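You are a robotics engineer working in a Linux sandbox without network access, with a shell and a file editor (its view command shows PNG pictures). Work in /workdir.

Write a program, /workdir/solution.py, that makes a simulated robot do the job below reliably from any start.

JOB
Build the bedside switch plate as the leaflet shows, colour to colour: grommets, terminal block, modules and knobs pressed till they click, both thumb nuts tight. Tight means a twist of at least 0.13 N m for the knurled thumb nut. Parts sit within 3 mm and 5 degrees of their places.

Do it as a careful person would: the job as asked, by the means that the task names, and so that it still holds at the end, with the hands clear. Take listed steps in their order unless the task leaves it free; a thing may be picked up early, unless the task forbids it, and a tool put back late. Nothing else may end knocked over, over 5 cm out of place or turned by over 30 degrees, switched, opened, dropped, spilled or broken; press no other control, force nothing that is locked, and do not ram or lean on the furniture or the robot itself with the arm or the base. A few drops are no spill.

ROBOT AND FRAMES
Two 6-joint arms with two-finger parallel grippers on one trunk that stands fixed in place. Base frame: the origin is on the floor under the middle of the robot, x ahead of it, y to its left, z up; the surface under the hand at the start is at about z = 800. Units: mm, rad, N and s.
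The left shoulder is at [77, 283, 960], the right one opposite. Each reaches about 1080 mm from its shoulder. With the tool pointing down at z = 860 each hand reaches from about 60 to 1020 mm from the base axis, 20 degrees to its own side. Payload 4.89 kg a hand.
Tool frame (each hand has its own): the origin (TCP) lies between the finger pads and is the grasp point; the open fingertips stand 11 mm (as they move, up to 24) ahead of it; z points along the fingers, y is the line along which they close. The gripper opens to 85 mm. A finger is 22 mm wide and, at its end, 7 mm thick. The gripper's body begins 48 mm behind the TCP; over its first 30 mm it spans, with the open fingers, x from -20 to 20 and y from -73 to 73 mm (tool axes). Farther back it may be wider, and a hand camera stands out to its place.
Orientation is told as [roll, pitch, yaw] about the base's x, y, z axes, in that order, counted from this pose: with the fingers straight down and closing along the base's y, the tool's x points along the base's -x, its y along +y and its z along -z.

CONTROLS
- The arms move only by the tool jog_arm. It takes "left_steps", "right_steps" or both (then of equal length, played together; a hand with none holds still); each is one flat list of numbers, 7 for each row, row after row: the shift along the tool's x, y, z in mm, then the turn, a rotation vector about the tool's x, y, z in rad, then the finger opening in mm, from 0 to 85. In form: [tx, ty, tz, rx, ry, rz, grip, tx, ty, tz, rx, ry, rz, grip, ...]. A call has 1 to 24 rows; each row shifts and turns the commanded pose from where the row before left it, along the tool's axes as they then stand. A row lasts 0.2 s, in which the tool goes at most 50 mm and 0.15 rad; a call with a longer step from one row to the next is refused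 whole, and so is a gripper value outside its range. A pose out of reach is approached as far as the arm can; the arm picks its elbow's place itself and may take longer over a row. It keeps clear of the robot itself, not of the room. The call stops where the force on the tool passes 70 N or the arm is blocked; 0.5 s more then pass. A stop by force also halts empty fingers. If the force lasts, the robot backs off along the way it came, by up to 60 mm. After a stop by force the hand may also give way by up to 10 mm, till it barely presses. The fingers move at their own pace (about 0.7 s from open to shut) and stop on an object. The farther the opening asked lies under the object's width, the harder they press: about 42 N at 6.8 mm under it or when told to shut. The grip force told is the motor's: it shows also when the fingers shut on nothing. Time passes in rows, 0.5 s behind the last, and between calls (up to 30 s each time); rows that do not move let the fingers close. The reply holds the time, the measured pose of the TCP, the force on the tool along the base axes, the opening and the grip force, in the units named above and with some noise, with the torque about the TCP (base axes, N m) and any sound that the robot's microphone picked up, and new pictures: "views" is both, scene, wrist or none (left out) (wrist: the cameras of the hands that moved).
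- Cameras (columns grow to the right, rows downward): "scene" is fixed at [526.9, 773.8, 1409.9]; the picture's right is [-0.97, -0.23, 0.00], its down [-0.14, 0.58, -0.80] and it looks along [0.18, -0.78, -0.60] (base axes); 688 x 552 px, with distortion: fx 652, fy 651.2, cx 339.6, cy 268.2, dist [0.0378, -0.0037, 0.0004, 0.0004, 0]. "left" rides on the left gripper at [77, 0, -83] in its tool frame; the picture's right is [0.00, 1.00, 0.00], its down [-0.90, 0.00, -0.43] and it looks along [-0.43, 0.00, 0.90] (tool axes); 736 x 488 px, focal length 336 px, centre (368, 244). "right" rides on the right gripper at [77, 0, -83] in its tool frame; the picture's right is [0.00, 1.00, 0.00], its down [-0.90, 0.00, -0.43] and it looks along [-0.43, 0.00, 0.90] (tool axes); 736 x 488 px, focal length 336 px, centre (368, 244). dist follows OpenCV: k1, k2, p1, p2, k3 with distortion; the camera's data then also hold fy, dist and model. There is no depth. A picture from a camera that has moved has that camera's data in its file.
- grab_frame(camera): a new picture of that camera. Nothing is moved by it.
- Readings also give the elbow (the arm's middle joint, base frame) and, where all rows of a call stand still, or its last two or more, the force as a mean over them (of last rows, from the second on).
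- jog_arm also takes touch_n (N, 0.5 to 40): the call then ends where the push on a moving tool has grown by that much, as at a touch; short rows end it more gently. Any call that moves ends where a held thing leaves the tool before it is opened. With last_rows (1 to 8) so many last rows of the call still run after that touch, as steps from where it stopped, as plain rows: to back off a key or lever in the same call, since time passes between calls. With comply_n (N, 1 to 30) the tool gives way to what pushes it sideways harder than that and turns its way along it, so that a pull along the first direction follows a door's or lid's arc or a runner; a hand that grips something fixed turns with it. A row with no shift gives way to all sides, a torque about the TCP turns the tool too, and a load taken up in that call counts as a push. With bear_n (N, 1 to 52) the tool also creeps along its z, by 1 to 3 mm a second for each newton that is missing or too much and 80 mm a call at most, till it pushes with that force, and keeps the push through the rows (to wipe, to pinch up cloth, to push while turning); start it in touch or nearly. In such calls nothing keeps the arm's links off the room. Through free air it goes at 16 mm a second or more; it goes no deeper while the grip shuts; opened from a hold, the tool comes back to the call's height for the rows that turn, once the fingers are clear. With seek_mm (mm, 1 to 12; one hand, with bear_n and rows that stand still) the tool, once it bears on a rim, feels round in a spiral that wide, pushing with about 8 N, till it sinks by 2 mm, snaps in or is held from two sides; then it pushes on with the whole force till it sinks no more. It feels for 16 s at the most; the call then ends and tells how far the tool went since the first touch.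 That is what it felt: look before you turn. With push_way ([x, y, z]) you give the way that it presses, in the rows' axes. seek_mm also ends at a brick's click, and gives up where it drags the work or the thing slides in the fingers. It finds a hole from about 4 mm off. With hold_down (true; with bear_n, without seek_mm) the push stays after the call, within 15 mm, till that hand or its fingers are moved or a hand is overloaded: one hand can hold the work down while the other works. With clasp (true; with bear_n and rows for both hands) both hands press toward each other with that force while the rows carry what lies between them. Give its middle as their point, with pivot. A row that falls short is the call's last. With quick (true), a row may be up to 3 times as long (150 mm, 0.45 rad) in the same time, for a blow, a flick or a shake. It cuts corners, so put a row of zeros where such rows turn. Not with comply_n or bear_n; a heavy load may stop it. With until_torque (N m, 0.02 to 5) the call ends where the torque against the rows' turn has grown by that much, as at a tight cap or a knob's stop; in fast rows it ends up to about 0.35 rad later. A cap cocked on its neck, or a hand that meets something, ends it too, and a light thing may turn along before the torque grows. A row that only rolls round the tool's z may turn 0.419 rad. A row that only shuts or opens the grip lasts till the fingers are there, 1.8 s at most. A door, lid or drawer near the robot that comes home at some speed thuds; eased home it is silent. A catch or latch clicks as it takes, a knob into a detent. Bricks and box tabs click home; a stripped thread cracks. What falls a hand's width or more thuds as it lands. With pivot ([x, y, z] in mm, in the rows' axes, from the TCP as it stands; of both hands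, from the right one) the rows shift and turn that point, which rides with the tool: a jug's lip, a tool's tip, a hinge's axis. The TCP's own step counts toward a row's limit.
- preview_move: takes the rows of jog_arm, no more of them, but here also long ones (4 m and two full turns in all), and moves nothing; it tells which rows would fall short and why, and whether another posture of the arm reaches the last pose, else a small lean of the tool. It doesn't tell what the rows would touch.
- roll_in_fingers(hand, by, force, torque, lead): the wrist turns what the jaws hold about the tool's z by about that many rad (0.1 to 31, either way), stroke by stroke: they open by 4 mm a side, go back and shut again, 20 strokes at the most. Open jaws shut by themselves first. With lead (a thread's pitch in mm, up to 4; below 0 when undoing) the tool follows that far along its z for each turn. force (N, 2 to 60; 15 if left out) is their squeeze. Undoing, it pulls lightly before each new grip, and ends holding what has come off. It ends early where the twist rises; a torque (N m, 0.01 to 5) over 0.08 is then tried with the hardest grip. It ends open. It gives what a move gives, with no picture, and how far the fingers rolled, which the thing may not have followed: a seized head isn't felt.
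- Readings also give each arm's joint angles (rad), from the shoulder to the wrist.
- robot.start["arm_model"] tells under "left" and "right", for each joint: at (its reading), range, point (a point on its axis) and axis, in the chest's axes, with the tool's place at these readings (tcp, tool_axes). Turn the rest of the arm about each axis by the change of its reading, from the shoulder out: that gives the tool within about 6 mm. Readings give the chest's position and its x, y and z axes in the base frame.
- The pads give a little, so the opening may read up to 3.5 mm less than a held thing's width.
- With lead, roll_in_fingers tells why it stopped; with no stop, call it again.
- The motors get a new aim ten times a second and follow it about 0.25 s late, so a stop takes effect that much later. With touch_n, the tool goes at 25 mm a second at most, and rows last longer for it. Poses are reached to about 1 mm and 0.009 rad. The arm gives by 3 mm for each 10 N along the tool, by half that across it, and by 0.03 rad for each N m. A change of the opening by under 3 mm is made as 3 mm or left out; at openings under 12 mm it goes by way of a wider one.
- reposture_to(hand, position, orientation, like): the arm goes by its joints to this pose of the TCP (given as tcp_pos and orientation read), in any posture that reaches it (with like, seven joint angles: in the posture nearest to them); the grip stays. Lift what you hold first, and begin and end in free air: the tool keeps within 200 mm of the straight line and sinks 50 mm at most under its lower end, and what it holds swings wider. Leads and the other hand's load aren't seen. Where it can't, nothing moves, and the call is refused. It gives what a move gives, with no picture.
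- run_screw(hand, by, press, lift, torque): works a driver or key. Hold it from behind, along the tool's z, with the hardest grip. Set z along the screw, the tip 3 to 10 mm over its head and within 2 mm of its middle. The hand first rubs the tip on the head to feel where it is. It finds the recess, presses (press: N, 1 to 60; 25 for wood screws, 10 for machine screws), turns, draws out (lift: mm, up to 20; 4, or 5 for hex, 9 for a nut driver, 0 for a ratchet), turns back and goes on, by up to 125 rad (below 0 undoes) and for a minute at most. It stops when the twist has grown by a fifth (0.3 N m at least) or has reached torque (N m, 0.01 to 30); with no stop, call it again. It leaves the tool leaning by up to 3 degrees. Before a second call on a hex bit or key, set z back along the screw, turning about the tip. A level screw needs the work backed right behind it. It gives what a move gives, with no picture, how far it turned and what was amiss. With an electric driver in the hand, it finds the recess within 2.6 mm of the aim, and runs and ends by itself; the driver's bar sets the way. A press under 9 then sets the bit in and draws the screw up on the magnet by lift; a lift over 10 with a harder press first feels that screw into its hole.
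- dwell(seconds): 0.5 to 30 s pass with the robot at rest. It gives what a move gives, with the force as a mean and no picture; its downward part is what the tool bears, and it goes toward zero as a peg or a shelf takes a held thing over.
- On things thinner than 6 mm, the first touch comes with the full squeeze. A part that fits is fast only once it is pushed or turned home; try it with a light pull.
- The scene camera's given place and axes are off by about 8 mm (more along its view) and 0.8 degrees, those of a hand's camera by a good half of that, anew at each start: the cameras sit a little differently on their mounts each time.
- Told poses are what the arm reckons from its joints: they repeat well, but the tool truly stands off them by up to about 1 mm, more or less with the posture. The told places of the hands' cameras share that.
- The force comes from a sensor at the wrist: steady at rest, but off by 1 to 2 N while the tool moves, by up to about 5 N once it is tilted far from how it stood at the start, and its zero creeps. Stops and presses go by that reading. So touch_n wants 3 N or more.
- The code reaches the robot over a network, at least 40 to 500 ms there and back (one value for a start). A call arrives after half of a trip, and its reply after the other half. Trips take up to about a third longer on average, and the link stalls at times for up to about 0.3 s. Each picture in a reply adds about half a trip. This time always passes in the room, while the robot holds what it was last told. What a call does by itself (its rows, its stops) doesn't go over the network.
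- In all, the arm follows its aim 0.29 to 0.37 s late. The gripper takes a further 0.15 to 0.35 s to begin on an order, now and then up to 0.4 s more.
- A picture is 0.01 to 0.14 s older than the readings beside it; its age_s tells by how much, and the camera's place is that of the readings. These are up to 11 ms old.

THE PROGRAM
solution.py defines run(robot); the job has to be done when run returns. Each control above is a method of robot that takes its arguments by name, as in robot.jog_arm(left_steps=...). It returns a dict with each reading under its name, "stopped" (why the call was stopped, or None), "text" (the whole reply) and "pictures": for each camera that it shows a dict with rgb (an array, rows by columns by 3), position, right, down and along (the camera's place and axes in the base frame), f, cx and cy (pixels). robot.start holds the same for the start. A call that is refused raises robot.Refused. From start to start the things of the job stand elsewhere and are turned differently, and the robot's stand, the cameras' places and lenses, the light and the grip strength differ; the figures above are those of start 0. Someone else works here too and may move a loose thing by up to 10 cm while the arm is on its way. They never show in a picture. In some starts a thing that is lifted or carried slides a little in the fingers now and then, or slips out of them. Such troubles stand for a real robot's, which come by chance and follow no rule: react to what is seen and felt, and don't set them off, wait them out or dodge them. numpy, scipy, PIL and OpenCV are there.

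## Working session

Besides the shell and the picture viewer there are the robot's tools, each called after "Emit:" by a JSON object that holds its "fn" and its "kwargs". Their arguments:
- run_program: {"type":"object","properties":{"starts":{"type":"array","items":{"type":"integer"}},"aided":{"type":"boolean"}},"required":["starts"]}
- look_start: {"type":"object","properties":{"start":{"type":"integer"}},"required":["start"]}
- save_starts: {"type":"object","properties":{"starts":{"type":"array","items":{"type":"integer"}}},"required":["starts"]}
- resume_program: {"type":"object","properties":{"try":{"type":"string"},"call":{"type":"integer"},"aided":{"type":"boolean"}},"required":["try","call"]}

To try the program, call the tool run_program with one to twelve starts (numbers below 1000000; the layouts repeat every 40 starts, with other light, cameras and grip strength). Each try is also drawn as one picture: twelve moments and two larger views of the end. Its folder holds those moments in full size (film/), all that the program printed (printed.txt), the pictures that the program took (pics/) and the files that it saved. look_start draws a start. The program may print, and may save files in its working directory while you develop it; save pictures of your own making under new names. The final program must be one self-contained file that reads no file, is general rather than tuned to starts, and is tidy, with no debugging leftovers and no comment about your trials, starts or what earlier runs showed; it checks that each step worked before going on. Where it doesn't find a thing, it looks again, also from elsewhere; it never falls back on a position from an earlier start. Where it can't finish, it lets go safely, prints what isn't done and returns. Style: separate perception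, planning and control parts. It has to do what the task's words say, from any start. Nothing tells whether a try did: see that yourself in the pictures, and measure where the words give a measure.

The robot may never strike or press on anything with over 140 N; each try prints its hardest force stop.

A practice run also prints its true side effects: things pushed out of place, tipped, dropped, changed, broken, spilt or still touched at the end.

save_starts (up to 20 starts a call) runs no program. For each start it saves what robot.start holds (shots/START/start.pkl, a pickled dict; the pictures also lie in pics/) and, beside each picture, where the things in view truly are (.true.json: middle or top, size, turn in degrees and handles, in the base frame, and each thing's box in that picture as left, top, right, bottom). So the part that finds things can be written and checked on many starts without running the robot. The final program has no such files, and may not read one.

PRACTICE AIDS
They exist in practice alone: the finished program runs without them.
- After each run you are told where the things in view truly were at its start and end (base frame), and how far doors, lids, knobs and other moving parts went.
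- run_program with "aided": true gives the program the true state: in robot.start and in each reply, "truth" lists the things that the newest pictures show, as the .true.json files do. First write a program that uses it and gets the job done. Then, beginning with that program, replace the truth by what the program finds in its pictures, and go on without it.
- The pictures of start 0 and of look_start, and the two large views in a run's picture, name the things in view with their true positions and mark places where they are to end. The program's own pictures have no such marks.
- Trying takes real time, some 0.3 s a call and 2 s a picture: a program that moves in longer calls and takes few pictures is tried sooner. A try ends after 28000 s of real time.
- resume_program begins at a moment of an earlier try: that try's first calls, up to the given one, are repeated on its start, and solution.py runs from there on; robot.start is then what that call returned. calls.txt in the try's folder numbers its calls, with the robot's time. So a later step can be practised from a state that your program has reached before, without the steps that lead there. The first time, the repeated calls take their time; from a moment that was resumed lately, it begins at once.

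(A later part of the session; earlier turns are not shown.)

```bash
cd /workdir && cat src/10_geom.py src/20_kit.py
```

```text
"""Builds the bedside switch plate with a two-armed robot.

Parts of this file: geometry, the kit, perception, planning, control and the job.
Units are mm, rad and N; poses are in the robot's base frame unless said otherwise.
"""
import functools
import itertools
import math

import cv2
import numpy as np
from scipy import fft, ndimage
from scipy.spatial.transform import Rotation


# ======================================================================================
# Geometry
# ======================================================================================

def vec(*values):
    return np.array(values, float)


EX, EY, UP = np.eye(3)
SIDES = (1, -1)
TOOL_DOWN = np.diag([-1.0, 1.0, -1.0])


def norm(v):
    return float(np.linalg.norm(v))


def unit(v):
    return v / (np.linalg.norm(v, axis=-1, keepdims=True) + 1e-12)


def turn(rotation_vector):
    return Rotation.from_rotvec(rotation_vector).as_matrix()


def turn_vector(matrix):
    return Rotation.from_matrix(matrix).as_rotvec()


def angle_between(a, b):
    return math.acos(min(1.0, max(-1.0, float(a @ b))))


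def turn_onto(a, b):
    """The least turn that takes the unit vector a to b."""
    return turn(unit(np.cross(a, b)) * angle_between(a, b))


def axes_from(z, x):
    """Right-handed axes with the given z and with x as near as can be to the given x."""
    z = unit(z)
    x = unit(x - z * (x @ z))
    return np.column_stack([x, np.cross(z, x), z])


class Pose:
    """A rigid placement: R holds the axes as columns, p is the origin."""

    def __init__(self, R=None, p=(0, 0, 0)):
        self.R = np.eye(3) if R is None else R
        self.p = np.array(p, float)

    def __matmul__(self, other):
        return Pose(self.R @ other.R, self.R @ other.p + self.p)

    def inverse(self):
        return Pose(self.R.T, -self.R.T @ self.p)

    def place(self, points):
        return np.asarray(points, float) @ self.R.T + self.p

    def local(self, points):
        return (np.asarray(points, float) - self.p) @ self.R

    def shifted(self, shift):
        return Pose(self.R, self.p + shift)

    def turned(self, rotation_vector, about):
        R = turn(rotation_vector)
        return Pose(R @ self.R, R @ (self.p - about) + about)

    def toward(self, other, share):
        return Pose(turn(turn_vector(other.R @ self.R.T) * share) @ self.R, self.p + (other.p - self.p) * share)

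    def angle_to(self, other):
        return math.acos(min(1.0, max(-1.0, (np.sum(self.R * other.R) - 1) / 2)))

    @property
    def z(self):
        return self.R[:, 2]


class Solids:
    """Boxes and cylinders, stacked so that many points are tested against them at once."""

    def __init__(self, axes=(), middles=(), halves=(), rounds=()):
        self.axes = np.reshape(axes, (-1, 3, 3))
        self.middles = np.reshape(middles, (-1, 3))
        self.halves = np.reshape(halves, (-1, 3))
        self.rounds = np.array(rounds, bool)

    def __add__(self, other):
        return Solids(*map(np.concatenate, zip(self._arrays(), other._arrays())))

    def _arrays(self):
        return self.axes, self.middles, self.halves, self.rounds

    def _local(self, points):
        return (points[None] - self.middles[:, None]) @ self.axes

    def at(self, pose):
        return Solids(pose.R @ self.axes, pose.place(self.middles), self.halves, self.rounds)

    def grown(self, margin):
        return Solids(self.axes, self.middles, self.halves + margin, self.rounds)

    def _chosen(self, keep):
        return Solids(*(array[keep] for array in self._arrays()))

    def near(self, point, radius):
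        return self._chosen(self._distances(point[None])[:, 0] < radius)

    def over(self, height):
        """Those that reach higher than this."""
        return self._chosen(self.middles[:, 2] + (np.abs(self.axes[:, 2]) * self.halves).sum(1) > height)

    def _distances(self, points):
        local = self._local(points)
        over = np.abs(local) - self.halves[:, None]
        radial = np.hypot(local[self.rounds, :, 0], local[self.rounds, :, 1])
        over[self.rounds, :, 0] = radial - self.halves[self.rounds, :1]
        over[self.rounds, :, 1] = -np.inf
        return np.linalg.norm(np.maximum(over, 0), axis=2) + np.minimum(over.max(2), 0)

    def distance(self, points):
        """Each point's distance from the nearest solid; below zero inside one."""
        return self._distances(points).min(0, initial=np.inf)

    def top(self, points):
        """The height of the highest of these upright solids over or under each point."""
        tops = np.zeros(points.shape[:-1])
        for axes, middle, half in zip(self.axes, self.middles, self.halves):
            covers = (np.abs((points - middle) @ axes[:, :2]) < half[:2]).all(-1)
            tops = np.maximum(tops, covers * (middle[2] + half[2]))
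        return tops

    def corners(self):
        """For each solid, points whose hull it is."""
        box = vec(*itertools.product(SIDES, repeat=3))
        prism = vec(*((math.cos(a), math.sin(a), z) for a in np.arange(16) * math.pi / 8 for z in SIDES))
        return [middle + ((prism if is_round else box) * half) @ axes.T
                for axes, middle, half, is_round in zip(*self._arrays())]

    def hide(self, points, eye):
        """Which points have a solid between them and the eye."""
        start = self._local(points)
        ray = unit(self._local(eye[None]) - start) + 1e-9
        low, high = (-self.halves[:, None] - start) / ray, (self.halves[:, None] - start) / ray
        enter, leave = np.minimum(low, high).max(2), np.maximum(low, high).min(2)
        flat_start, flat_ray = start[self.rounds, :, :2], ray[self.rounds, :, :2]
        a, b = (flat_ray ** 2).sum(2), (flat_start * flat_ray).sum(2)
        c = (flat_start ** 2).sum(2) - self.halves[self.rounds, :1] ** 2
        root = np.sqrt(np.maximum(b * b - a * c, 0))
        enter[self.rounds] = np.maximum(enter[self.rounds], (-b - root) / a)
        leave[self.rounds] = np.minimum(leave[self.rounds], (-b + root) / a)
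        length = np.linalg.norm(eye - points, axis=1)
        return (np.minimum(leave, length) - np.maximum(enter, 0) > 0.3).any(0)


def span(x, y, z):
    """The box that spans these three ranges."""
    ranges = np.array([x, y, z], float)
    return Solids(np.eye(3), ranges.mean(1), np.abs(np.diff(ranges)) / 2, [False])


def slab(size_x, size_y, z, x=0, y=0):
    return span((x - size_x / 2, x + size_x / 2), (y - size_y / 2, y + size_y / 2), z)


def drum(diameter, z, x=0, y=0):
    box = slab(diameter, diameter, z, x, y)
    return Solids(box.axes, box.middles, box.halves, [True])


def joined(solids):
    return sum(solids, Solids())


def rectangle(size_x, size_y, z, x=0, y=0):
    """The sides of a level rectangle, as pairs of end points."""
    corners = vec(x, y, z) + vec((1, 1, 0), (-1, 1, 0), (-1, -1, 0), (1, -1, 0)) * (size_x / 2, size_y / 2, 0)
    return list(zip(corners, np.roll(corners, 1, 0)))


def circle(diameter, z, x=0, y=0):
    """A level circle, as short tangents given by their end points."""
    count = max(10, round(1.5 * diameter))
    angles = np.arange(count) * 2 * math.pi / count
    outward = np.column_stack([np.cos(angles), np.sin(angles), 0 * angles])
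    points, along = vec(x, y, z) + outward * diameter / 2, np.cross(UP, outward) * 0.1
    return list(zip(points - along, points + along))


# ======================================================================================
# The kit
# ======================================================================================

class Shape:
    """What a thing looks like: solids with sharp edges, smooth ones, and lines drawn on them."""

    def __init__(self, solids, lines=(), smooth=Solids(), spacing=2.0):
        self.sharp, self.solids, self.spacing = solids, solids + smooth, spacing
        self.low = (self.solids.middles - self.solids.halves).min(0)
        self.high = (self.solids.middles + self.solids.halves).max(0)
        self.middle = (self.low + self.high) / 2
        self.radius = norm(self.high - self.middle)
        lines = list(lines)
        for (x, y, z), (a, b, c), is_round in zip(solids.middles, solids.halves, solids.rounds):
            if is_round:
                lines += circle(2 * a, z - c, x, y) + circle(2 * a, z + c, x, y)
            else:
                bottom, top = rectangle(2 * a, 2 * b, z - c, x, y), rectangle(2 * a, 2 * b, z + c, x, y)
                lines += bottom + top + [(below[0], above[0]) for below, above in zip(bottom, top)]
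        self.points, self.tangents = self._sampled(lines)

    def _sampled(self, lines):
        points, tangents = [np.zeros((0, 3))], [np.zeros((0, 3))]
        for a, b in lines:
            count = max(1, int(norm(b - a) / self.spacing))
            points.append(a + np.outer((np.arange(count) + 0.5) / count, b - a))
            tangents.append(np.tile(unit(b - a), (count, 1)))
        return np.vstack(points), np.vstack(tangents)

    def edges(self, eye):
        """Points and tangents of the edges that the shape does not itself hide from this eye."""
        flanks = []
        for middle, half in zip(self.sharp.middles[self.sharp.rounds], self.sharp.halves[self.sharp.rounds]):
            toward = (eye - middle) * (1, 1, 0)
            if norm(toward) > 1.5 * half[0]:
                for sign in (-1, 1):
                    flank = middle + turn(UP * sign * math.acos(half[0] / norm(toward))) @ unit(toward) * half[0]
                    flanks.append((flank - UP * half[2], flank + UP * half[2]))
        points, tangents = self._sampled(flanks)
        points, tangents = np.vstack([self.points, points]), np.vstack([self.tangents, tangents])
        shown = ~self.solids.hide(points, eye)
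        return points[shown], tangents[shown]


class Kind:
    """A kind of part. Its frame has its origin under its middle and lies as the box's when fitted."""

    def __init__(self, name, colour, shape, waist, sunk, entry, rest=0, clicks=False,
                 host=None, body=None, marks=None, hole=None, keyed=False, web=None):
        self.name, self.colour, self.shape = name, colour, shape
        self.waist = waist                      # the solid that the fingers take
        self.web = web                          # the bar between two windows, which they can take instead
        self.sunk = sunk                        # the height that the fingers leave free to fit it
        self.entry = entry                      # how far over its seat it meets what takes it
        self.rest = rest                        # how far over its seat it rests till it is made fast
        self.clicks = clicks
        self.host = host                        # the loosely fitted part that sets where it goes
        self.body = body or shape.solids        # the solids that have its colour
        self.marks = marks or {}                # the patches of other colours on its top face
        self.hole = hole                        # the height of the end opposite a blind hole
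        self.keyed = keyed                      # whether a half turn about z matters
        self.round = bool(waist.rounds[0])
        self.long = shape.radius > 60
        self.corners = np.vstack(shape.solids.corners())

    def alike(self, a, b):
        """The angle between two sets of axes, for all that can be seen of the part."""
        if self.round:
            return angle_between(a[:, 2], b[:, 2])
        turns = [np.eye(3)] if self.keyed else [np.eye(3), np.diag([-1, -1, 1])]
        return math.acos(min(1, max(max(np.trace(a.T @ b @ half) - 1 for half in turns) / 2, -1)))

    def faces(self):
        """The part's own directions that point up when it rests on level ground."""
        return [UP, EX, -UP] if self.round else [UP, EX, EY, -UP]

    def nearest_face(self, up):
        faces = [UP, -UP, unit(up * (1, 1, 0) + 1e-6 * EX)] if self.round else [*np.eye(3), *-np.eye(3)]
        return max(faces, key=lambda face: face @ up)


# Heights in the back box's frame, whose origin is the middle of its floor; x points to the stripe.
TABLE, BOARD, BASE, RIM, PLATE_TOP, STUD_TOP = -33.0, -21.0, -3.0, 25.0, 49.0, 58.0
STUD_Y, WEB = 68, 7
BOX_HEIGHT = 800 - TABLE
SLOTS = {"white": 42, "red": 14, "blue": -14, "black": -42}

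STRIPE = slab(16, 200, (BASE, BASE), x=44.1)
STUDS = joined(drum(4.7, (RIM, STUD_TOP), y=STUD_Y * side) for side in SIDES)
STEEL = slab(56, 160, (BASE, RIM))
CLEATS = joined(span((x * a, x * b), (y * c, y * d), (BOARD, BOARD + 9))
                for x in SIDES for y in SIDES for a, b, c, d in ((56, 67, 76, 117), (26, 56, 106, 117)))
BACK_BOX = Shape(
    joined([slab(110, 210, (BOARD, BASE)), slab(51, 155, (BASE, 0)), STUDS]
           + [span((25 * side, 28 * side), (-80, 80), (BASE, RIM)) for side in SIDES]
           + [span((-28, 28), (77 * side, 80 * side), (BASE, RIM)) for side in SIDES]
           + [span((-9, 9), (61 * side, 77 * side), (RIM - 3, RIM)) for side in SIDES]
           + [drum(20, (0, 3.5), y=40 * side) for side in SIDES]),
    lines=rectangle(16, 200, BASE, x=44.1) + circle(16, 3.5, y=40) + circle(16, 3.5, y=-40), spacing=4.0)
WORK_BOARD = Shape(slab(280, 720, (TABLE, BOARD), x=10), spacing=10.0)
TABLE_TOP = slab(3000, 3000, (TABLE - 50, TABLE))


def windows(size_x, size_y, z):
    holes = circle(6.3, z, y=STUD_Y) + circle(6.3, z, y=-STUD_Y)
    return holes + [side for y in SLOTS.values() for side in rectangle(size_x, size_y, z, y=y)]


def module_kind(name, colour, top=Solids(), lines=()):
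    body = slab(26, 19.2, (0, 15.2)) + slab(33.8, 23.7, (15.2, 26.8)) + slab(22.8, 18.6, (26.8, 31.4))
    return Kind(name, colour, Shape(body + top, lines), slab(34, 24, (15, 27)), sunk=18.5, entry=15, rest=4,
                clicks=True, host=FRAME, body=body)


def knob_kind(colour):
    side = drum(22, (0, 14.6))
    shape = Shape(side, circle(7, 0), drum(19, (14.6, 16)))
    return Kind(colour + " knob", colour, shape, side, sunk=3.5, entry=11, rest=6.5, clicks=True, host=PLATE, hole=16)


GROMMET = Kind(
    "grommet", "black",
    Shape(drum(18.9, (4.8, 14.3)), circle(16.7, 16) + circle(5.5, 16) + circle(11, 0) + circle(5.5, 0),
          drum(11, (0, 2.4)) + drum(14, (2.4, 4.8)) + drum(16.7, (14.3, 16))),
    drum(19, (4.8, 14.3)), sunk=7.5, entry=5, rest=1, clicks=True)
BLOCK = Kind(
    "terminal block", "green",
    Shape(slab(14, 30, (0, 14.8)), [line for y in (-9, 0, 9) for line in circle(5, 14.8, y=y)]),
    slab(14, 30, (0, 15)), sunk=6.5, entry=7, rest=2, clicks=True,
    marks={"brass": joined(drum(5, (15, 15), y=y) for y in (-9, 0, 9))})
FRAME = Kind(
    "grid frame", "white",
    Shape(slab(45.8, 150, (0, 8)),
          windows(27, 21.1, 8) + windows(27, 21.1, 0)
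          + [line for y in SLOTS.values() for side in SIDES for line in rectangle(5, 22, 8, 20 * side, y)[1::2]],
          spacing=3.0),
    slab(46, 150, (0, 8)), sunk=0.3, entry=33, keyed=True, web=slab(27, WEB, (2, 8)),
    body=joined([slab(46, 22, (0, 8), y=64 * side) for side in SIDES] + [slab(46, 7, (4, 8), y=y) for y in (-28, 0, 28)]
                + [slab(4, 106, (4, 8), x=15.5 * side) for side in SIDES]),
    marks={colour: joined(slab(5, 22, (8, 8), 20 * side, SLOTS[colour]) for side in SIDES)
           for colour in ("red", "blue")})
PLATE = Kind(
    "faceplate", "brass",
    Shape(slab(56, 160, (0, 23.6)), windows(24.5, 21, 23.6) + rectangle(50, 154, 0), spacing=3.0),
    slab(56, 160, (0, 23)), sunk=7, entry=21, web=slab(24.5, WEB, (19.6, 23.6)))
NUT = Kind(
    "thumb nut", "brass",
    Shape(drum(18.9, (0, 11.4)), circle(5.5, 0), drum(13, (11.4, 12.9)) + drum(6, (12.9, 14))),
    drum(19, (0, 11.4)), sunk=3.5, entry=9, rest=5, hole=14)
SHAFT = drum(5.7, (31.4, 43.2))
PORTS = [line for side in SIDES for line in rectangle(5.4, 12.6, 31.4, x=4.7 * side)]
MODULES = [module_kind("rocker switch", "white"), module_kind("red dimmer", "red", SHAFT),
           module_kind("blue dimmer", "blue", SHAFT), module_kind("charger", "black", lines=PORTS)]
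KNOBS = [knob_kind("red"), knob_kind("blue")]

# The leaflet's steps, in order: what goes where in the box's frame.
LEAFLET = ([(GROMMET, vec(0, 40 * side, 0)) for side in SIDES]
           + [(BLOCK, vec(0, 0, 0)), (FRAME, vec(0, 0, RIM))]
           + [(kind, vec(0, SLOTS[kind.colour], 18)) for kind in MODULES]
           + [(PLATE, vec(0, 0, RIM))]
           + [(NUT, vec(0, STUD_Y * side, PLATE_TOP)) for side in SIDES]
           + [(kind, vec(0, SLOTS[kind.colour], 51)) for kind in KNOBS])
```

```bash
cd /workdir && cat src/50_control.py
```

```text
# ======================================================================================
# Control
# ======================================================================================

GIVE = 0.55     # mm by which the commanded pose leads the tool for each newton that it bears


class Trouble(Exception):
    """Something did not go as planned."""


class Arm:
    """Moves one arm and its gripper, and keeps their readings and the commanded pose (the aim)."""

    def __init__(self, robot, name):
        self.robot, self.name = robot, name
        self.mount = Mount()
        self.bias, self.held_width = np.zeros(3), None
        self.clicks, self.pops = 0, 0           # how often a part was heard to snap in, and to come out again
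        self.note(robot.start)
        self.bias = robot.start["pictures"][name]["position"] - self.tool.place(CAMERA.p)
        self.note(robot.start)
        self.aim, self.opening = self.tool, min(85.0, self.width)
        self.idle = self.force[2]               # the upward force as last read in free air

    def note(self, reply):
        axes = Rotation.from_euler("xyz", reply[self.name + "_orientation"]).as_matrix() @ TOOL_DOWN
        self.tool = Pose(axes, reply[self.name + "_tcp_pos"] + self.bias)
        self.width, self.force = reply[self.name + "_gripper_width"], vec(*reply[self.name + "_wrist_force"])
        self.squeeze, heard = reply[self.name + "_grasp_force"], str(reply.get("heard"))
        self.clicks += "snap" in heard or "click" in heard
        self.pops += "pop" in heard
        return reply

    def play(self, rows, **options):
        """Plays rows, each a pose in the frame of the one before. Returns why they were stopped, if so."""
        steps = [float(value) for row in rows for value in (*row.p, *turn_vector(row.R), self.opening)]
        clicks = self.clicks
        stopped = self.note(self.robot.jog_arm(**{self.name + "_steps": steps}, **options))["stopped"]
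        end = functools.reduce(Pose.__matmul__, rows, self.aim)
        way = unit(end.p - self.aim.p)
        if stopped:
            end = end.shifted(way * (way @ (self.tool.p - end.p)))
        astray = norm(end.p - self.tool.p) > 2.5 or end.angle_to(self.tool) > 0.02
        self.aim = self.tool if astray else self.tool.toward(end, 1 - 0.3 * norm(way))
        if self.clicks > clicks:
            self.held_width = None              # what has clicked in is not to be carried off again
        if self.held_width and (self.width < self.opening + 1.5 or "left the tool" in str(stopped)):
            self.held_width = None
            raise Trouble("the part slipped from the fingers")
        if self.held_width and abs(self.width - self.held_width) > 4:
            self.held_width = self.width
            raise Trouble("the part has twisted in the fingers")
        if stopped and not options:
            raise Trouble("the hand met something")
        return stopped

    def follow(self, poses, step=45, **options):
        """Leads the tool through the poses, step mm a row at most. Returns whether it was stopped."""
        poses = list(poses)
        while poses:
            rows, last = [], self.aim
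            while poses and len(rows) < 24:
                if len(poses) > 1 and self.rows_between(last, poses[1], step) == 1:
                    if norm(np.cross(poses[0].p - last.p, unit(poses[1].p - last.p))) < 2:
                        poses.pop(0)
                count = self.rows_between(last, poses[0], step)
                pose = last.toward(poses[0], 1 / count) if count > 1 else poses.pop(0)
                rows.append(last.inverse() @ pose)
                last = pose
            if self.play(rows, **options):
                return True
        return False

    @staticmethod
    def rows_between(a, b, step):
        return max(1, math.ceil(max(norm(b.p - a.p) / step, a.angle_to(b) / 0.14)))

    def feel(self, pose, step=2.5, force=4.5):
        """Goes slowly toward a pose. Returns whether it touched something first."""
        return self.follow([pose], step, touch_n=force)

    def settle(self, pose):
        """Feels its way to a pose near by till the readings agree with it. Returns whether it touched."""
        for _ in range(3):
            if self.feel(pose, 5, 6):
                return True
            if norm((pose.p - self.tool.p) * (1, 1, 0.5)) < 0.65 and pose.angle_to(self.tool) < 0.01:
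                break
        return False

    def rise(self, height, step=20):
        self.follow([self.tool.shifted(UP * height)], step)

    def wriggle(self):
        self.play([Pose(turn(UP * angle)) for angle in (0.06, -0.12, 0.12, -0.12, 0.06)])

    def bear(self, force, shift=np.zeros(3), **options):
        """Presses straight down for a moment, or all through a level shift, and eases off again."""
        count, before = max(7, math.ceil(norm(shift) / 5)), self.force[2]
        self.play([Pose(None, shift @ self.tool.R / count)] * count,
                  bear_n=force, push_way=[float(value) for value in -self.tool.R[2]], **options)
        self.aim = self.tool.shifted(-UP * GIVE * max(0, self.force[2] - before))
        self.rise(0)

    def set_fingers(self, opening):
        self.opening, self.held_width = float(np.clip(opening, 0, 85)), None
        self.play([Pose()])

    def take(self, width):
        """Shuts the fingers on something of this width. Returns whether they hold it."""
        self.set_fingers(width - 8)
        if -4 < self.width - width < 2.5:
            self.held_width = self.width
        return bool(self.held_width)

    def screw(self, angle, torque):
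        """Turns a nut between the fingers down its thread. Returns whether it reached the torque."""
        reply = self.note(self.robot.roll_in_fingers(hand=self.name, by=angle, force=15, torque=torque, lead=1.0))
        self.aim, self.opening = self.tool, self.width
        return "torque" in str(reply["stopped"])

    def look(self):
        picture = self.robot.grab_frame(camera=self.name)["pictures"][self.name]
        return View(picture, self.mount, self.width)
```

```bash
cd /workdir && sed -n 1,420p src/60_job.py
```

```text
# ======================================================================================
# The job
# ======================================================================================

PRESS, HARD_PRESS = 32, 45          # N, to make a part click
NUT_TORQUES = 0.2, 0.2, 0.2, 0.16   # N m, run after run; the last is for a grip that slips before the others
ATTEMPTS = 16                       # carries and other tries for one part


class Job:
    def __init__(self, robot):
        chest = vec(*robot.start["chest position"])
        self.kinematics = {name: Kinematics(robot.start["arm_model"][name], chest) for name in ("left", "right")}
        self.arms = {name: Arm(robot, name) for name in self.kinematics}
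        self.arm = self.arms["left"]
        self.refusal = robot.Refused
        self.floors = {}                        # the height of the box's floor as each arm reckons it
        self.pops_seen_to = 0
        self.scene = self.planner = self.carry = self.clue = None

    # ---- Moving and looking

    def travel(self, goal):
        """Takes the hand, and more gently what it holds, over everything to a pose."""
        arm, step = self.arm, 25 if self.arm.held_width else 45
        if self.planner:
            load = self.carry.grip.local(self.carry.kind.corners) if arm.held_width else np.zeros((0, 3))
            way = self.planner.route(arm.name, arm.aim, goal, (arm.width, arm.opening), load)
        else:
            way = self.kinematics[arm.name].path(Pose(arm.aim.R, (*arm.aim.p[:2], goal.p[2])), goal)
        if norm(way[0].p - arm.aim.p) > 6:
            arm.follow(way[:1], step)
        if norm(way[-1].p - goal.p) > 6:
            arm.follow(way, step)
            way = []
        arm.follow(way + [goal], step)
        arm.idle = arm.force[2]
        if norm(arm.tool.p - goal.p) > 8:
            raise Trouble("the hand fell short of its goal")

    def park(self):
        self.travel(self.kinematics[self.arm.name].park)

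    def use(self, name):
        """Makes this arm the working one; the other waits in its park."""
        if name != self.arm.name:
            self.park()
            self.arm = self.arms[name]
            if self.scene:
                self.scene.box.p[2] = self.floors.get(name, self.scene.box.p[2])

    def arm_for(self, place):
        """The working arm, unless the place is well on the other's side."""
        side = self.kinematics[self.arm.name].side
        return self.arm.name if place[1] * side > -40 else next(name for name in self.arms if name != self.arm.name)

    def look_at(self, target, distance, count, **manner):
        views = []
        for tool in self.planner.viewpoints(self.arm.name, self.arm.tool, target, distance, count, **manner):
            self.arm.opening = 85
            self.travel(tool)
            views.append(self.arm.look())
        return views

    # ---- Getting to know the work place

    def find_box(self):
        found = []
        for name, y in (("left", 190), ("right", -190), ("left", 330), ("right", -330)):
            self.use(name)
            for x in (640, 800):
                self.travel(Pose(tool_axes(-UP, -np.sign(y) * math.pi / 2), (x, y, 1130)))
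                found.append(spot_box(self.arm.look()))
            share, box = max(found, key=lambda pair: pair[0])
            if share > 0.4:
                return box
        raise Trouble("the back box was not found")

    def calibrate_camera(self):
        views = []
        for distance in (215, 250):
            views += self.look_at(self.scene.box.place(UP * 30), distance, 5, slant=0.75, apart=1.4)
            share, box = calibrate(self.arm.mount, views, self.scene.box)
            if share > 0.45:
                self.scene.box, self.scene.board, self.floors[self.arm.name] = box, Pose(box.R, box.p), box.p[2]
                return
        raise Trouble("the back box was not made out from close by")

    def sweep(self, name, rows):
        """Pictures from above of one arm's half of the table, at these distances from the box."""
        self.use(name)
        side, views = self.kinematics[name].side, []
        columns = np.linspace(self.scene.box.p[1] + 50 * side, self.scene.box.p[1] + 340 * side - 30, 3)
        for y, order in zip(columns, (1, -1, 1)):
            for x in rows[::order]:
                target = vec(self.scene.box.p[0] + x, y, self.scene.box.p[2] + BOARD + 55)
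                views += self.look_at(target, 240, 1, slant=0.25)
        return views

    def prepare(self):
        for self.arm in (self.arms["right"], self.arms["left"]):
            self.park()
        self.scene = Scene(self.find_box())
        self.planner = Planner(self.scene, self.kinematics)
        views = []
        for name in self.arms:
            self.use(name)
            self.calibrate_camera()
            views += self.sweep(name, (-90, 60))
        weight = belief((2, 2, 0.2), (0.001, 0.001, 0.005))
        self.scene.board = fit(WORK_BOARD, self.scene.box, weight, views, self.scene.solids())
        self.scene.update(views)

    # ---- Finding parts

    def searches(self, kind):
        """Looks ever wider for a missing part, first where it was last known to be. Pauses after each look."""
        scene, clue = self.scene, self.clue
        if clue is not None:
            self.use(self.arm_for(clue))
            target = vec(*clue[:2], scene.fixed().top(clue[None])[0] + 30)
            for distance in (210, 300):
                views = self.look_at(target, distance, 3, slant=0.5, apart=0.9)
                yield scene.update(views, on_box=kind if scene.over_box(clue, 40) else None)
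        for rows in ((-70, 80), (-290, -170), (-130, 20, 130)):
            for name in sorted(self.arms, key=lambda name: name != self.arm.name):
                yield scene.update(self.sweep(name, rows))
            yield scene.update(self.look_at(scene.box.place(UP * 40), 200, 4, slant=0.4), on_box=kind)

    def inspect(self, sighting):
        """Looks at a part from close by. Returns what it then proves to be, or None if it is gone."""
        kind = sighting.kind
        for _ in range(3):
            self.clue = place = sighting.middle
            views = self.look_at(place + UP * 15, 220 if kind.long else 165, 2)
            self.scene.update(views, doubted=sighting)
            sighting = self.scene.nearest(kind, place)
            if sighting and kind.hole and norm(sighting.middle - place) < 25 and abs(sighting.pose.z[2]) < 0.9:
                views += self.look_at(place + UP * 10, 165, 1, slant=0.95, axis=sighting.pose.z)
                self.scene.update(views, doubted=sighting)
                sighting = self.scene.nearest(kind, place)
            if not sighting or norm(sighting.middle - place) > 140:
                return None
            if norm(sighting.middle - place) < 25:
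                return sighting
        return None

    def locate(self, kind, seat, least_score):
        """Finds a part of this kind and looks at it closely. Returns None if it is nowhere to be seen."""
        for _ in itertools.chain([None], self.searches(kind)):
            for _ in range(3):
                sighting = self.scene.nearest(kind, self.scene.box.place(seat) if self.clue is None else self.clue)
                if not sighting:
                    break
                carry = self.planner.plan(sighting, seat, self.arm.name)
                self.use(carry.arm if carry else self.arm_for(sighting.middle))
                sighting = self.inspect(sighting)
                if sighting and sighting.score > least_score:
                    return sighting
                if sighting:
                    self.scene.loose.remove(sighting)
        return None

    # ---- Handling parts

    def pick_up(self, carry):
        self.use(carry.arm)
        arm, sighting, shape = self.arm, carry.sighting, carry.kind.shape
        arm.opening = carry.opening
        self.travel((sighting.pose @ carry.grip).shifted(carry.away * HOVER))
        pose, share = track(shape, sighting.pose, belief((0.7, 0.7, 0.15), (0.002, 0.002, 0.02)),
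                            belief((8, 8, 0.3), (0.004, 0.004, 0.2)), [arm.look()], self.scene.fixed())
        if share < 0.17 or norm(pose.place(shape.middle) - sighting.middle) > 4:
            raise Trouble("the part is no longer where it was")
        sighting.pose = pose
        tool = pose @ carry.grip
        if arm.feel(tool.shifted(carry.away * 1.5), 5, 6):
            raise Trouble("a finger came down on something")
        if arm.settle(tool):
            arm.rise(1)
        if not arm.take(carry.width):
            arm.set_fingers(carry.opening)
            raise Trouble("the fingers missed the part")
        grip = pose.inverse() @ arm.tool
        across = carry.grip.R[:, 1]
        carry.grip = Pose(carry.grip.R, grip.p + across * (across @ (carry.grip.p - grip.p)))
        self.carry = carry
        self.scene.loose.remove(sighting)
        if arm.feel(tool.shifted(carry.away * 8), 4, 12) or arm.force[2] < arm.idle - 3.5:
            arm.feel(tool)
            self.let_go(carry.opening)
            raise Trouble("the part is stuck")

    def let_go(self, opening):
        """Opens the fingers and lifts them clear, working them loose if the work clings to them."""
        arm = self.arm
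        arm.set_fingers(opening)
        tip = arm.tool.place(UP * tip_length(opening))
        over_box = self.scene.over_box(tip, 20)
        height = max(25, self.scene.box.p[2] + (OVER_BOX if over_box else OVER_PARTS) - tip[2])
        if over_box:
            arm.rise(7)
            height -= 7
            for _ in range(6):
                if opening and arm.squeeze > 0.7:
                    arm.set_fingers(arm.opening + 5)
                elif arm.force[2] < arm.idle - 3:
                    arm.wriggle()
        arm.rise(height)

    def put_down(self, carry):
        arm, tool = self.arm, carry.goal @ carry.grip
        self.travel(tool.shifted(UP * 45))
        if arm.feel(tool.shifted(UP * 9), 5):
            self.planner.taken += drum(30, (-30, 30)).at(Pose(None, carry.goal.place(carry.kind.shape.middle)))
            raise Trouble("the clearing is taken")
        arm.feel(tool.shifted(-UP * 8), 2, 4)
        pose = carry.overturned or self.scene.settled(carry.kind, arm.tool @ carry.grip.inverse())
        if carry.overturned:
            arm.follow(carry.swing(arm.tool), 6, touch_n=30)
        self.let_go(carry.width + 16)
        self.scene.loose.append(Sighting(carry.kind, pose, 1, 1, 1))
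        self.clue = pose.p

    def set_aside(self):
        """Puts the held part down in a clearing, on whichever face is the easiest."""
        arm, carry = self.arm, self.carry
        carry.sighting = Sighting(carry.kind, arm.tool @ carry.grip.inverse())
        carry.face, carry.overturned = carry.kind.nearest_face(carry.sighting.pose.R[2]), None
        for carry.goal in (goal for goals in self.planner.layings(carry) for goal in itertools.islice(goals, 1)):
            try:
                return self.put_down(carry)
            except Trouble:
                if not arm.held_width:
                    raise
        arm.feel(arm.tool.shifted(-UP * 200), 4)
        return self.let_go(carry.width + 8)

    def slide(self, sighting):
        """Draws a part that the fingers cannot take to a handier place, with a fingertip on its top."""
        plan = self.planner.slide(sighting, self.arm.name)
        if not plan:
            raise Trouble(f"the {sighting.kind.name} is out of reach")
        name, tool, shift = plan
        self.planner.slides.append((sighting.middle, shift))
        self.use(name)
        self.arm.opening = 0
        self.travel(tool.shifted(UP * 15))
        if self.arm.feel(tool.shifted(-UP * 9)):
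            self.arm.bear(6)
            self.arm.bear(6, shift)
            sighting.pose = sighting.pose.shifted(0.8 * shift)
        self.let_go(0)

    # ---- Fitting parts

    def line_up(self, carry, place):
        """Sees how the held part lies to its place, and brings it straight over it. Returns that place."""
        arm, shape = self.arm, carry.kind.shape
        view = arm.look()
        part = in_hand(shape, view.tool @ carry.grip.inverse(), view, self.scene.fixed())
        carry.grip = part.inverse() @ view.tool
        goal = self.scene.holder(carry.kind, [view], shape.solids.at(part).grown(1)) @ place
        if not self.planner.seats(carry, goal, -3):
            raise Trouble("the part has shifted too far in the fingers")
        arm.settle(goal.shifted(UP * (part.p[2] - goal.p[2])) @ carry.grip)
        return goal

    def height_over(self, goal):
        return (self.arm.tool @ self.carry.grip.inverse()).p[2] - goal.p[2]

    def enter(self, carry, goal, seek):
        """Lowers the held part into its place, feeling round so far for it. Returns whether it went in."""
        arm, inside = self.arm, carry.kind.rest + 2.3
        below = goal.shifted(-UP * 4) @ carry.grip
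        arm.feel(below)
        for options in [{}, {"seek_mm": seek}] if seek else [{}]:
            height = self.height_over(goal)
            if height > inside and arm.held_width:
                arm.bear(10, **options)
                if inside < self.height_over(goal) < height - 2:
                    arm.feel(arm.tool.shifted(-UP * (self.height_over(goal) + 4)))
        return self.height_over(goal) < inside

    def insert(self, carry):
        """Brings the held part to its place, presses it home and lets go. Returns whether it clicked."""
        arm, kind, clicks = self.arm, carry.kind, self.arm.clicks
        place = self.scene.box.inverse() @ carry.goal
        high, low = OVER_BOX - place.p[2], kind.entry + 5
        self.travel(carry.goal.shifted(UP * high) @ carry.grip)
        goal = self.line_up(carry, place)
        if arm.feel(goal.shifted(UP * low) @ carry.grip, 5, 6):
            arm.rise(6)
        for seek in (0, 3, 4, 4):
            goal = self.line_up(carry, place)
            if self.enter(carry, goal, seek) or arm.clicks > clicks:
                break
            arm.rise(max(5, low - self.height_over(goal)), 5)
        else:
            raise Trouble("the part did not go in")
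        arm.held_width = None
        for force in (PRESS, HARD_PRESS) if kind.clicks else [8]:
            if arm.clicks == clicks:
                arm.bear(force)
        self.let_go(carry.width + 4)
        return kind.clicks and arm.clicks > clicks

    def see_seated(self, kind, seat):
        """Looks at a part that is in or just over its place. Returns it, in the box's frame, or None."""
        top = self.scene.box.place(seat + UP * (kind.shape.high[2] + kind.rest + 3))
        self.use(self.arm_for(top))
        return self.scene.seated(kind, seat, self.look_at(top, 200 if kind.long else 160, 2))

    def press_from_above(self, kind, pose, seat):
        """Presses on a part with the shut fingertips. Returns whether it clicked, and whether it felt home."""
        top = UP * kind.shape.high[2]
        name, tool = self.planner.approach(self.scene.box.place(pose.place(top)), 0, self.arm.name)
        if not name:
            return False, False
        self.use(name)
        arm = self.arm
        arm.opening, clicks = 0, arm.clicks
        self.travel(tool.shifted(UP * 15))
        touched = arm.feel(tool.shifted(-UP * (pose.p[2] - seat[2] + 6)))
        if touched:
            arm.bear(HARD_PRESS if kind.clicks else 10)
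        height = arm.tool.p[2] - tool.p[2] + pose.p[2] - seat[2]
        self.let_go(0)
        return arm.clicks > clicks, touched and abs(height) < 3

    def tighten(self, seat, height):
        """Runs down a nut that sits so high over its seat. Returns whether it became tight."""
        name, tool = self.planner.approach(self.scene.box.place(seat + UP * NUT.sunk), 29, self.arm.name)
        if not name:
            raise Trouble("the nut is out of reach")
        if name != self.arm.name:
            self.use(name)
            name, tool = self.planner.approach(self.scene.box.place(seat + UP * NUT.sunk), 29, name)
        arm = self.arm
        arm.opening = 30
        self.travel(tool.shifted(UP * 15))
        if arm.feel(tool.shifted(UP * max(height, 0))):
            raise Trouble("a finger came down on the nut")
        tight = False
        for torque in NUT_TORQUES:
            arm.settle(Pose(tool.R, (*tool.p[:2], max(arm.tool.p[2], tool.p[2]))))
            tight = arm.screw(31, torque)
            if tight:
                break
            arm.follow(self.kinematics[name].path(arm.tool, Pose(tool.R, arm.tool.p)))
        self.let_go(30)
        return tight

    def secure(self, kind, seat):
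        """Checks a part that was let go over its place, and makes it fast. Returns whether it is."""
        fast = not kind.clicks and kind is not NUT
        for _ in range(3):
            sighting = self.see_seated(kind, seat)
            if not sighting:
                return False
            pose, height = sighting.pose, sighting.pose.p[2] - seat[2]
            if fast and height < 2 and pose.z[2] > 0.997:
                return True
            if kind is NUT:
                fast = self.tighten(seat, height)
            else:
                clicked, fast = self.press_from_above(kind, pose, seat)
                if clicked:
                    return True
        self.scene.loose.append(Sighting(kind, self.scene.box @ pose, 1, 1, 1))
        return False

    def recover(self):
        """After a trouble: gets the hand empty and clear, and notes where to look."""
        arm = self.arm
        self.clue = self.clue if self.carry is None else arm.tool.place(UP * 20)
        try:
            if arm.held_width:
                self.set_aside()
            else:
                self.let_go(max(arm.opening, self.carry.width + 4 if self.carry else 0))
        except (Trouble, self.refusal):
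            self.clue = arm.tool.place(UP * 20)

    def fit_part(self, kind, seat, over_place=False):
        """One step of the leaflet, for a part that may be over its place already. Returns whether it is done."""
        self.clue, lost = self.scene.box.place(seat) if over_place else None, False
        for _ in range(ATTEMPTS):
            self.carry = None
            try:
                if over_place and self.secure(kind, seat):
                    return True
                over_place = False
                sighting = self.locate(kind, seat, 0 if lost else 0.8 if kind.long else 0.66)
                if not sighting and lost:
                    break
                if not sighting:
                    over_place = lost = True
                    continue
                carry = self.planner.plan(sighting, seat, self.arm.name)
                if not carry:
                    self.slide(sighting)
                    continue
                self.planner.failed.append(sighting.pose @ carry.grip)
                self.pick_up(carry)
                self.planner.failed.pop()
                if not carry.final:
                    self.put_down(carry)
                elif self.insert(carry):
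                    return True
                else:
                    self.clue, over_place = self.scene.box.place(seat), True
            except (Trouble, self.refusal):
                if self.carry and not self.arm.held_width:
                    over_place = norm((self.arm.tool.p - self.scene.box.place(seat))[:2]) < 30
                self.recover()
        return False
```

```bash
cd /workdir && sed -n 420,480p src/60_job.py; cat dev/footer.py; cat dev/build.sh
```

```text
    def fasten_again(self):
        """If a part was heard to pop out, goes over those that click in and lie open. Returns whether all hold."""
        steps = self.scene.fitted
        uncovered = list(itertools.takewhile(lambda step: step[0].clicks, reversed(steps)))
        for _ in range(4):
            pops = sum(arm.pops for arm in self.arms.values())
            if pops == self.pops_seen_to:
                return True
            self.pops_seen_to = pops
            if not uncovered:
                print("A covered part was heard to come loose.")
            for step in uncovered:
                self.scene.fitted = [other for other in steps if other is not step]
                if not self.fit_part(*step, over_place=True):
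                    return False
                self.scene.fitted = steps
        return False

    def build(self):
        self.prepare()
        for step in LEAFLET:
            if not self.fit_part(*step):
                break
            self.scene.fitted.append(step)
            if not self.fasten_again():
                break

    def withdraw(self):
        """Leaves the hand empty and clear of the work."""
        try:
            if self.arm.held_width:
                self.recover()
            self.park()
        except (Trouble, self.refusal) as trouble:
            print("The hand is not back in its park:", trouble)

    def run(self):
        try:
            self.build()
        except Exception as error:
            print("Stopped:", error)
        self.withdraw()
        done = self.scene.fitted if self.scene else []
        left = [step[0].name for step in LEAFLET if not any(step is other for other in done)]
        print("Not done: " + ", ".join(left) if left else "The switch plate is built.")


def run(robot):
    Job(robot).run()

# ---- dev footer
import os, pickle, time as _time, traceback, sys
np.set_printoptions(suppress=True, linewidth=200, precision=1)
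cv2.setNumThreads(1)
NAMES={'grommet':'grommet','terminal block':'terminal','grid frame':'grid frame','faceplate':'faceplate','thumb nut':'thumb nut','rocker switch':'rocker','red dimmer':'red dimmer module','blue dimmer':'blue dimmer module','charger':'charger','red knob':'red dimmer knob','blue knob':'blue dimmer knob'}
class D: out=None; depth=0; rob=None; truth={}; job=None; troubles=[]
def say(*a):
    D.out.write('%6.1f #%-4d'%(D.rob.time,D.rob._n-1)+'  '*D.depth+' '.join(map(str,a))+'\n'); D.out.flush()
def versus(si):
    l=[t for ts in D.truth.values() for t in ts if NAMES[si.kind.name] in t['name']]
    tilt=math.degrees(angle_between(si.pose.z,UP))
    s='%-14s %s sc %.2f e %.2f f %.2f tilt %3.0f'%(si.kind.name,si.middle.round(),si.score,si.edges,si.fill,tilt)
    if not l: return s
    t=min(l,key=lambda t:norm(vec(*t['centre'])-si.middle)); d=si.middle-t['centre']
    bad=norm(d)>3.5 or abs(tilt-t['tilt'])>8
    return s+' (%3.0f) d %s %s'%(t['tilt'],d.round(1),'BAD' if bad else '')
def brief(x):
    if isinstance(x,Sighting): return versus(x) if x.pose.p[2]>500 else 'in box %s e %.2f f %.2f'%(brief(x.pose),x.edges,x.fill)
    if isinstance(x,Kind): return x.name
    if isinstance(x,Carry):
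        t=x.sighting.pose@x.grip; s='Carry(%s %s lean %.0f w %.0f/%.0f'%(x.arm,x.kind.name,math.degrees(angle_between(t.z,-UP)),x.width,x.opening)
        if x.goal is not None: s+=' -> %s lean %.0f %s'%(x.goal.p.round(),math.degrees(angle_between((x.goal@x.grip).z,-UP)),'final' if x.final else '')
        return s+' grip %s)'%x.grip.p.round(1)
    if isinstance(x,Pose): return 'P%s r%s'%(x.p.round(1),np.degrees(turn_vector(x.R)).round(1))
    if isinstance(x,(list,tuple)): return '[%d views]'%len(x) if x and isinstance(x[0],View) else '('+', '.join(map(brief,x))+')'
    if isinstance(x,(float,np.floating)): return '%.2f'%x
    if isinstance(x,(Shape,Solids,Mount,View)) or (isinstance(x,np.ndarray) and x.size>9): return '.'
    return str(x)
class Logged:
    def __init__(s,robot):
        s._r=robot; s.start=robot.start; s.Refused=robot.Refused; s._n=0; os.makedirs('log',exist_ok=True); s._save('start',{},robot.start); s.time=robot.start.get('time',0)
    def _save(s,name,k,r):
        q=dict(r); q['pictures']={c:{**p,'rgb':cv2.imencode('.png',np.asarray(p['rgb'],np.uint8),[cv2.IMWRITE_PNG_COMPRESSION,1])[1]} for c,p in (r.get('pictures') or {}).items()}
        pickle.dump((name,k,q),open('log/%04d.pkl'%s._n,'wb')); s._n+=1
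        if r.get('pictures') and r.get('truth'):
            new={}
            for t in r['truth']:
                if 'tilt' in t: new.setdefault(t['name'],[]).append(t)
            for n,ts in new.items():
                if len(ts)==1 and ('grommet' in n or 'nut' in n): ts=ts+[t for t in D.truth.get(n,[]) if norm(vec(*t['centre'])-ts[0]['centre'])>3][:3]
                D.truth[n]=ts
    def __getattr__(s,name):
        f=getattr(s._r,name)
        def g(**k):
            try: r=f(**k)
            except s.Refused as e: say('REFUSED',name,e); raise
            s._save(name,k,r); s.time=r.get('time',s.time)
            if name!='grab_frame':
                h=k.get('hand') or ('left' if 'left_steps' in k else 'right')
                o={a:(round(b,2) if isinstance(b,float) else b) for a,b in k.items() if 'steps' not in a and a not in('push_way','hand')}
                F=vec(*r[h+'_wrist_force'])
                say('.',h[0].upper(),len(k.get(h+'_steps',[]))//7 or name,o or '',r[h+'_tcp_pos'],'w',r[h+'_gripper_width'],'F %s'%F if norm(F)>2.5 else '',('HEARD %s'%r['heard']) if r.get('heard') else '',('| '+str(r['stopped'])[:150]) if r['stopped'] else '')
            return r
        return g
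def traced(owner,name,after=None,enter=True):
    f=owner[name] if isinstance(owner,dict) else getattr(owner,name)
    def g(*a,**k):
        args=a if isinstance(owner,dict) else a[1:]
        if enter: say(name.upper(),*map(brief,args),*('%s=%s'%(x,brief(y)) for x,y in k.items()))
        D.depth+=1; t0=_time.process_time()
        try: r=f(*a,**k)
        except Trouble as e:
            D.depth-=1
            if not getattr(e,'said',0): e.said=1; say('TROUBLE in',name,':',e); D.troubles.append('%d:%s'%(len(D.job.scene.fitted) if D.job.scene else -1,e))
            raise
        except BaseException as e:
            D.depth-=1
            if not getattr(e,'said',0): e.said=1; say('ERROR',traceback.format_exc()); D.troubles.append('ERROR '+repr(e))
            raise
        D.depth-=1
        if r is not None or not enter: say(name,'=>',brief(r),'' if enter else '(%.1fs)'%(_time.process_time()-t0))
        if after: after(r,*a,**k)
        return r
    if isinstance(owner,dict): owner[name]=g
    else: setattr(owner,name,g)
def after_update(r,scene,views,doubted=None,on_box=None):
    seen=D.__dict__.get('seen',set())
    for si in scene.loose:
        if id(si) not in seen and ('BAD' in versus(si) or len(views)>4 or (doubted and doubted.kind is si.kind)): say('   ',versus(si))
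    D.seen={id(si) for si in scene.loose}; D.keep=list(scene.loose)
    if scene.missing(): say('    missing',[k.name for k in scene.missing()])
def snapshot(r,job,*a):
    kinds=[k for k,_ in LEAFLET]
    sc=job.scene
    pickle.dump(dict(box=(sc.box.R,sc.box.p),board=(sc.board.R,sc.board.p),fitted=len(sc.fitted),loose=[(kinds.index(s.kind),s.pose.R,s.pose.p) for s in sc.loose],
        mounts={n:(a.mount.error.R,a.mount.error.p,a.mount.cast) for n,a in job.arms.items()}),open('log/state%04d.pk'%(D.rob._n-1),'wb'))
def boxtruth(): return [(t['centre'],t['tilt']) for ts in D.truth.values() for t in ts if 'back box' in t['name']]
def after_line(r,job,carry,*a): say('   grip',brief(carry.grip.inverse()),'box',brief(job.scene.box),boxtruth())
def after_fit(r,job,kind,seat,**k):
    say('STEP',kind.name,r); snapshot(r,job)
def after_cal(r,job): say('   mount',brief(job.arm.mount.error),job.arm.mount.cast.round(3).tolist(),'box',brief(job.scene.box),[t['centre'] for ts in D.truth.values() for t in ts if 'back box' in t['name']])
for _n in 'prepare find_box sweep inspect locate pick_up let_go put_down set_aside slide enter insert see_seated press_from_above tighten secure recover'.split():
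    if hasattr(Job,_n): traced(Job,_n)
traced(Job,'fit_part',after_fit); traced(Job,'line_up',after_line); traced(Job,'calibrate_camera',after_cal)
traced(Scene,'update',lambda r,*a,**k:(after_update(r,*a,**k),snapshot(r,D.job)),enter=False); traced(Planner,'plan',enter=False)
for _n in ('spot_box','calibrate','track'): traced(globals(),_n,enter=False)
def resumed(robot):
    run,state=open('/workdir/dev/resume.txt').read().split()
    D.rob.start=pickle.load(open('/workdir/runs/%s/log/0000.pkl'%run,'rb'))[2]; job=Job(D.rob)
    for a in job.arms.values(): a.note(robot.start); a.aim,a.opening=a.tool,a.width; a.clicks=a.pops=0
    s=pickle.load(open('/workdir/runs/%s/log/state%04d.pk'%(run,int(state)),'rb')); kinds=[k for k,_ in LEAFLET]
    job.scene=Scene(Pose(*s['box'])); job.scene.board=Pose(*s['board']); job.scene.fitted=LEAFLET[:s['fitted']]
    job.scene.loose=[Sighting(kinds[i],Pose(R,p),1,1,1) for i,R,p in s['loose']]
    for n,(R,p,c) in s['mounts'].items(): job.arms[n].mount.error=Pose(R,p); job.arms[n].mount.cast=c
    job.planner=Planner(job.scene,job.kinematics); job.arm=max(job.arms.values(),key=lambda a:a.tool.p[0])
    return job
def run(robot):
    D.out=open('out.txt','w'); D.rob=Logged(robot); D.job=resumed(robot) if os.path.exists('/workdir/dev/resume.txt') else Job(D.rob)
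    if os.path.exists('/workdir/dev/hook.py'): globals()['robot']=robot; exec(open('/workdir/dev/hook.py').read(),globals())
    try: D.job.run()
    except Exception: say(traceback.format_exc()); print(traceback.format_exc()[-600:])
    say('END'); print('t %.0f calls %d'%(D.rob.time,D.rob._n),'; '.join(D.troubles)[:700])
cd /workdir; if [ "$1" = clean ]; then cat src/*.py > solution.py; else cat src/*.py dev/footer.py > solution.py; fi; python3 -c "import solution" && wc -l solution.py
```

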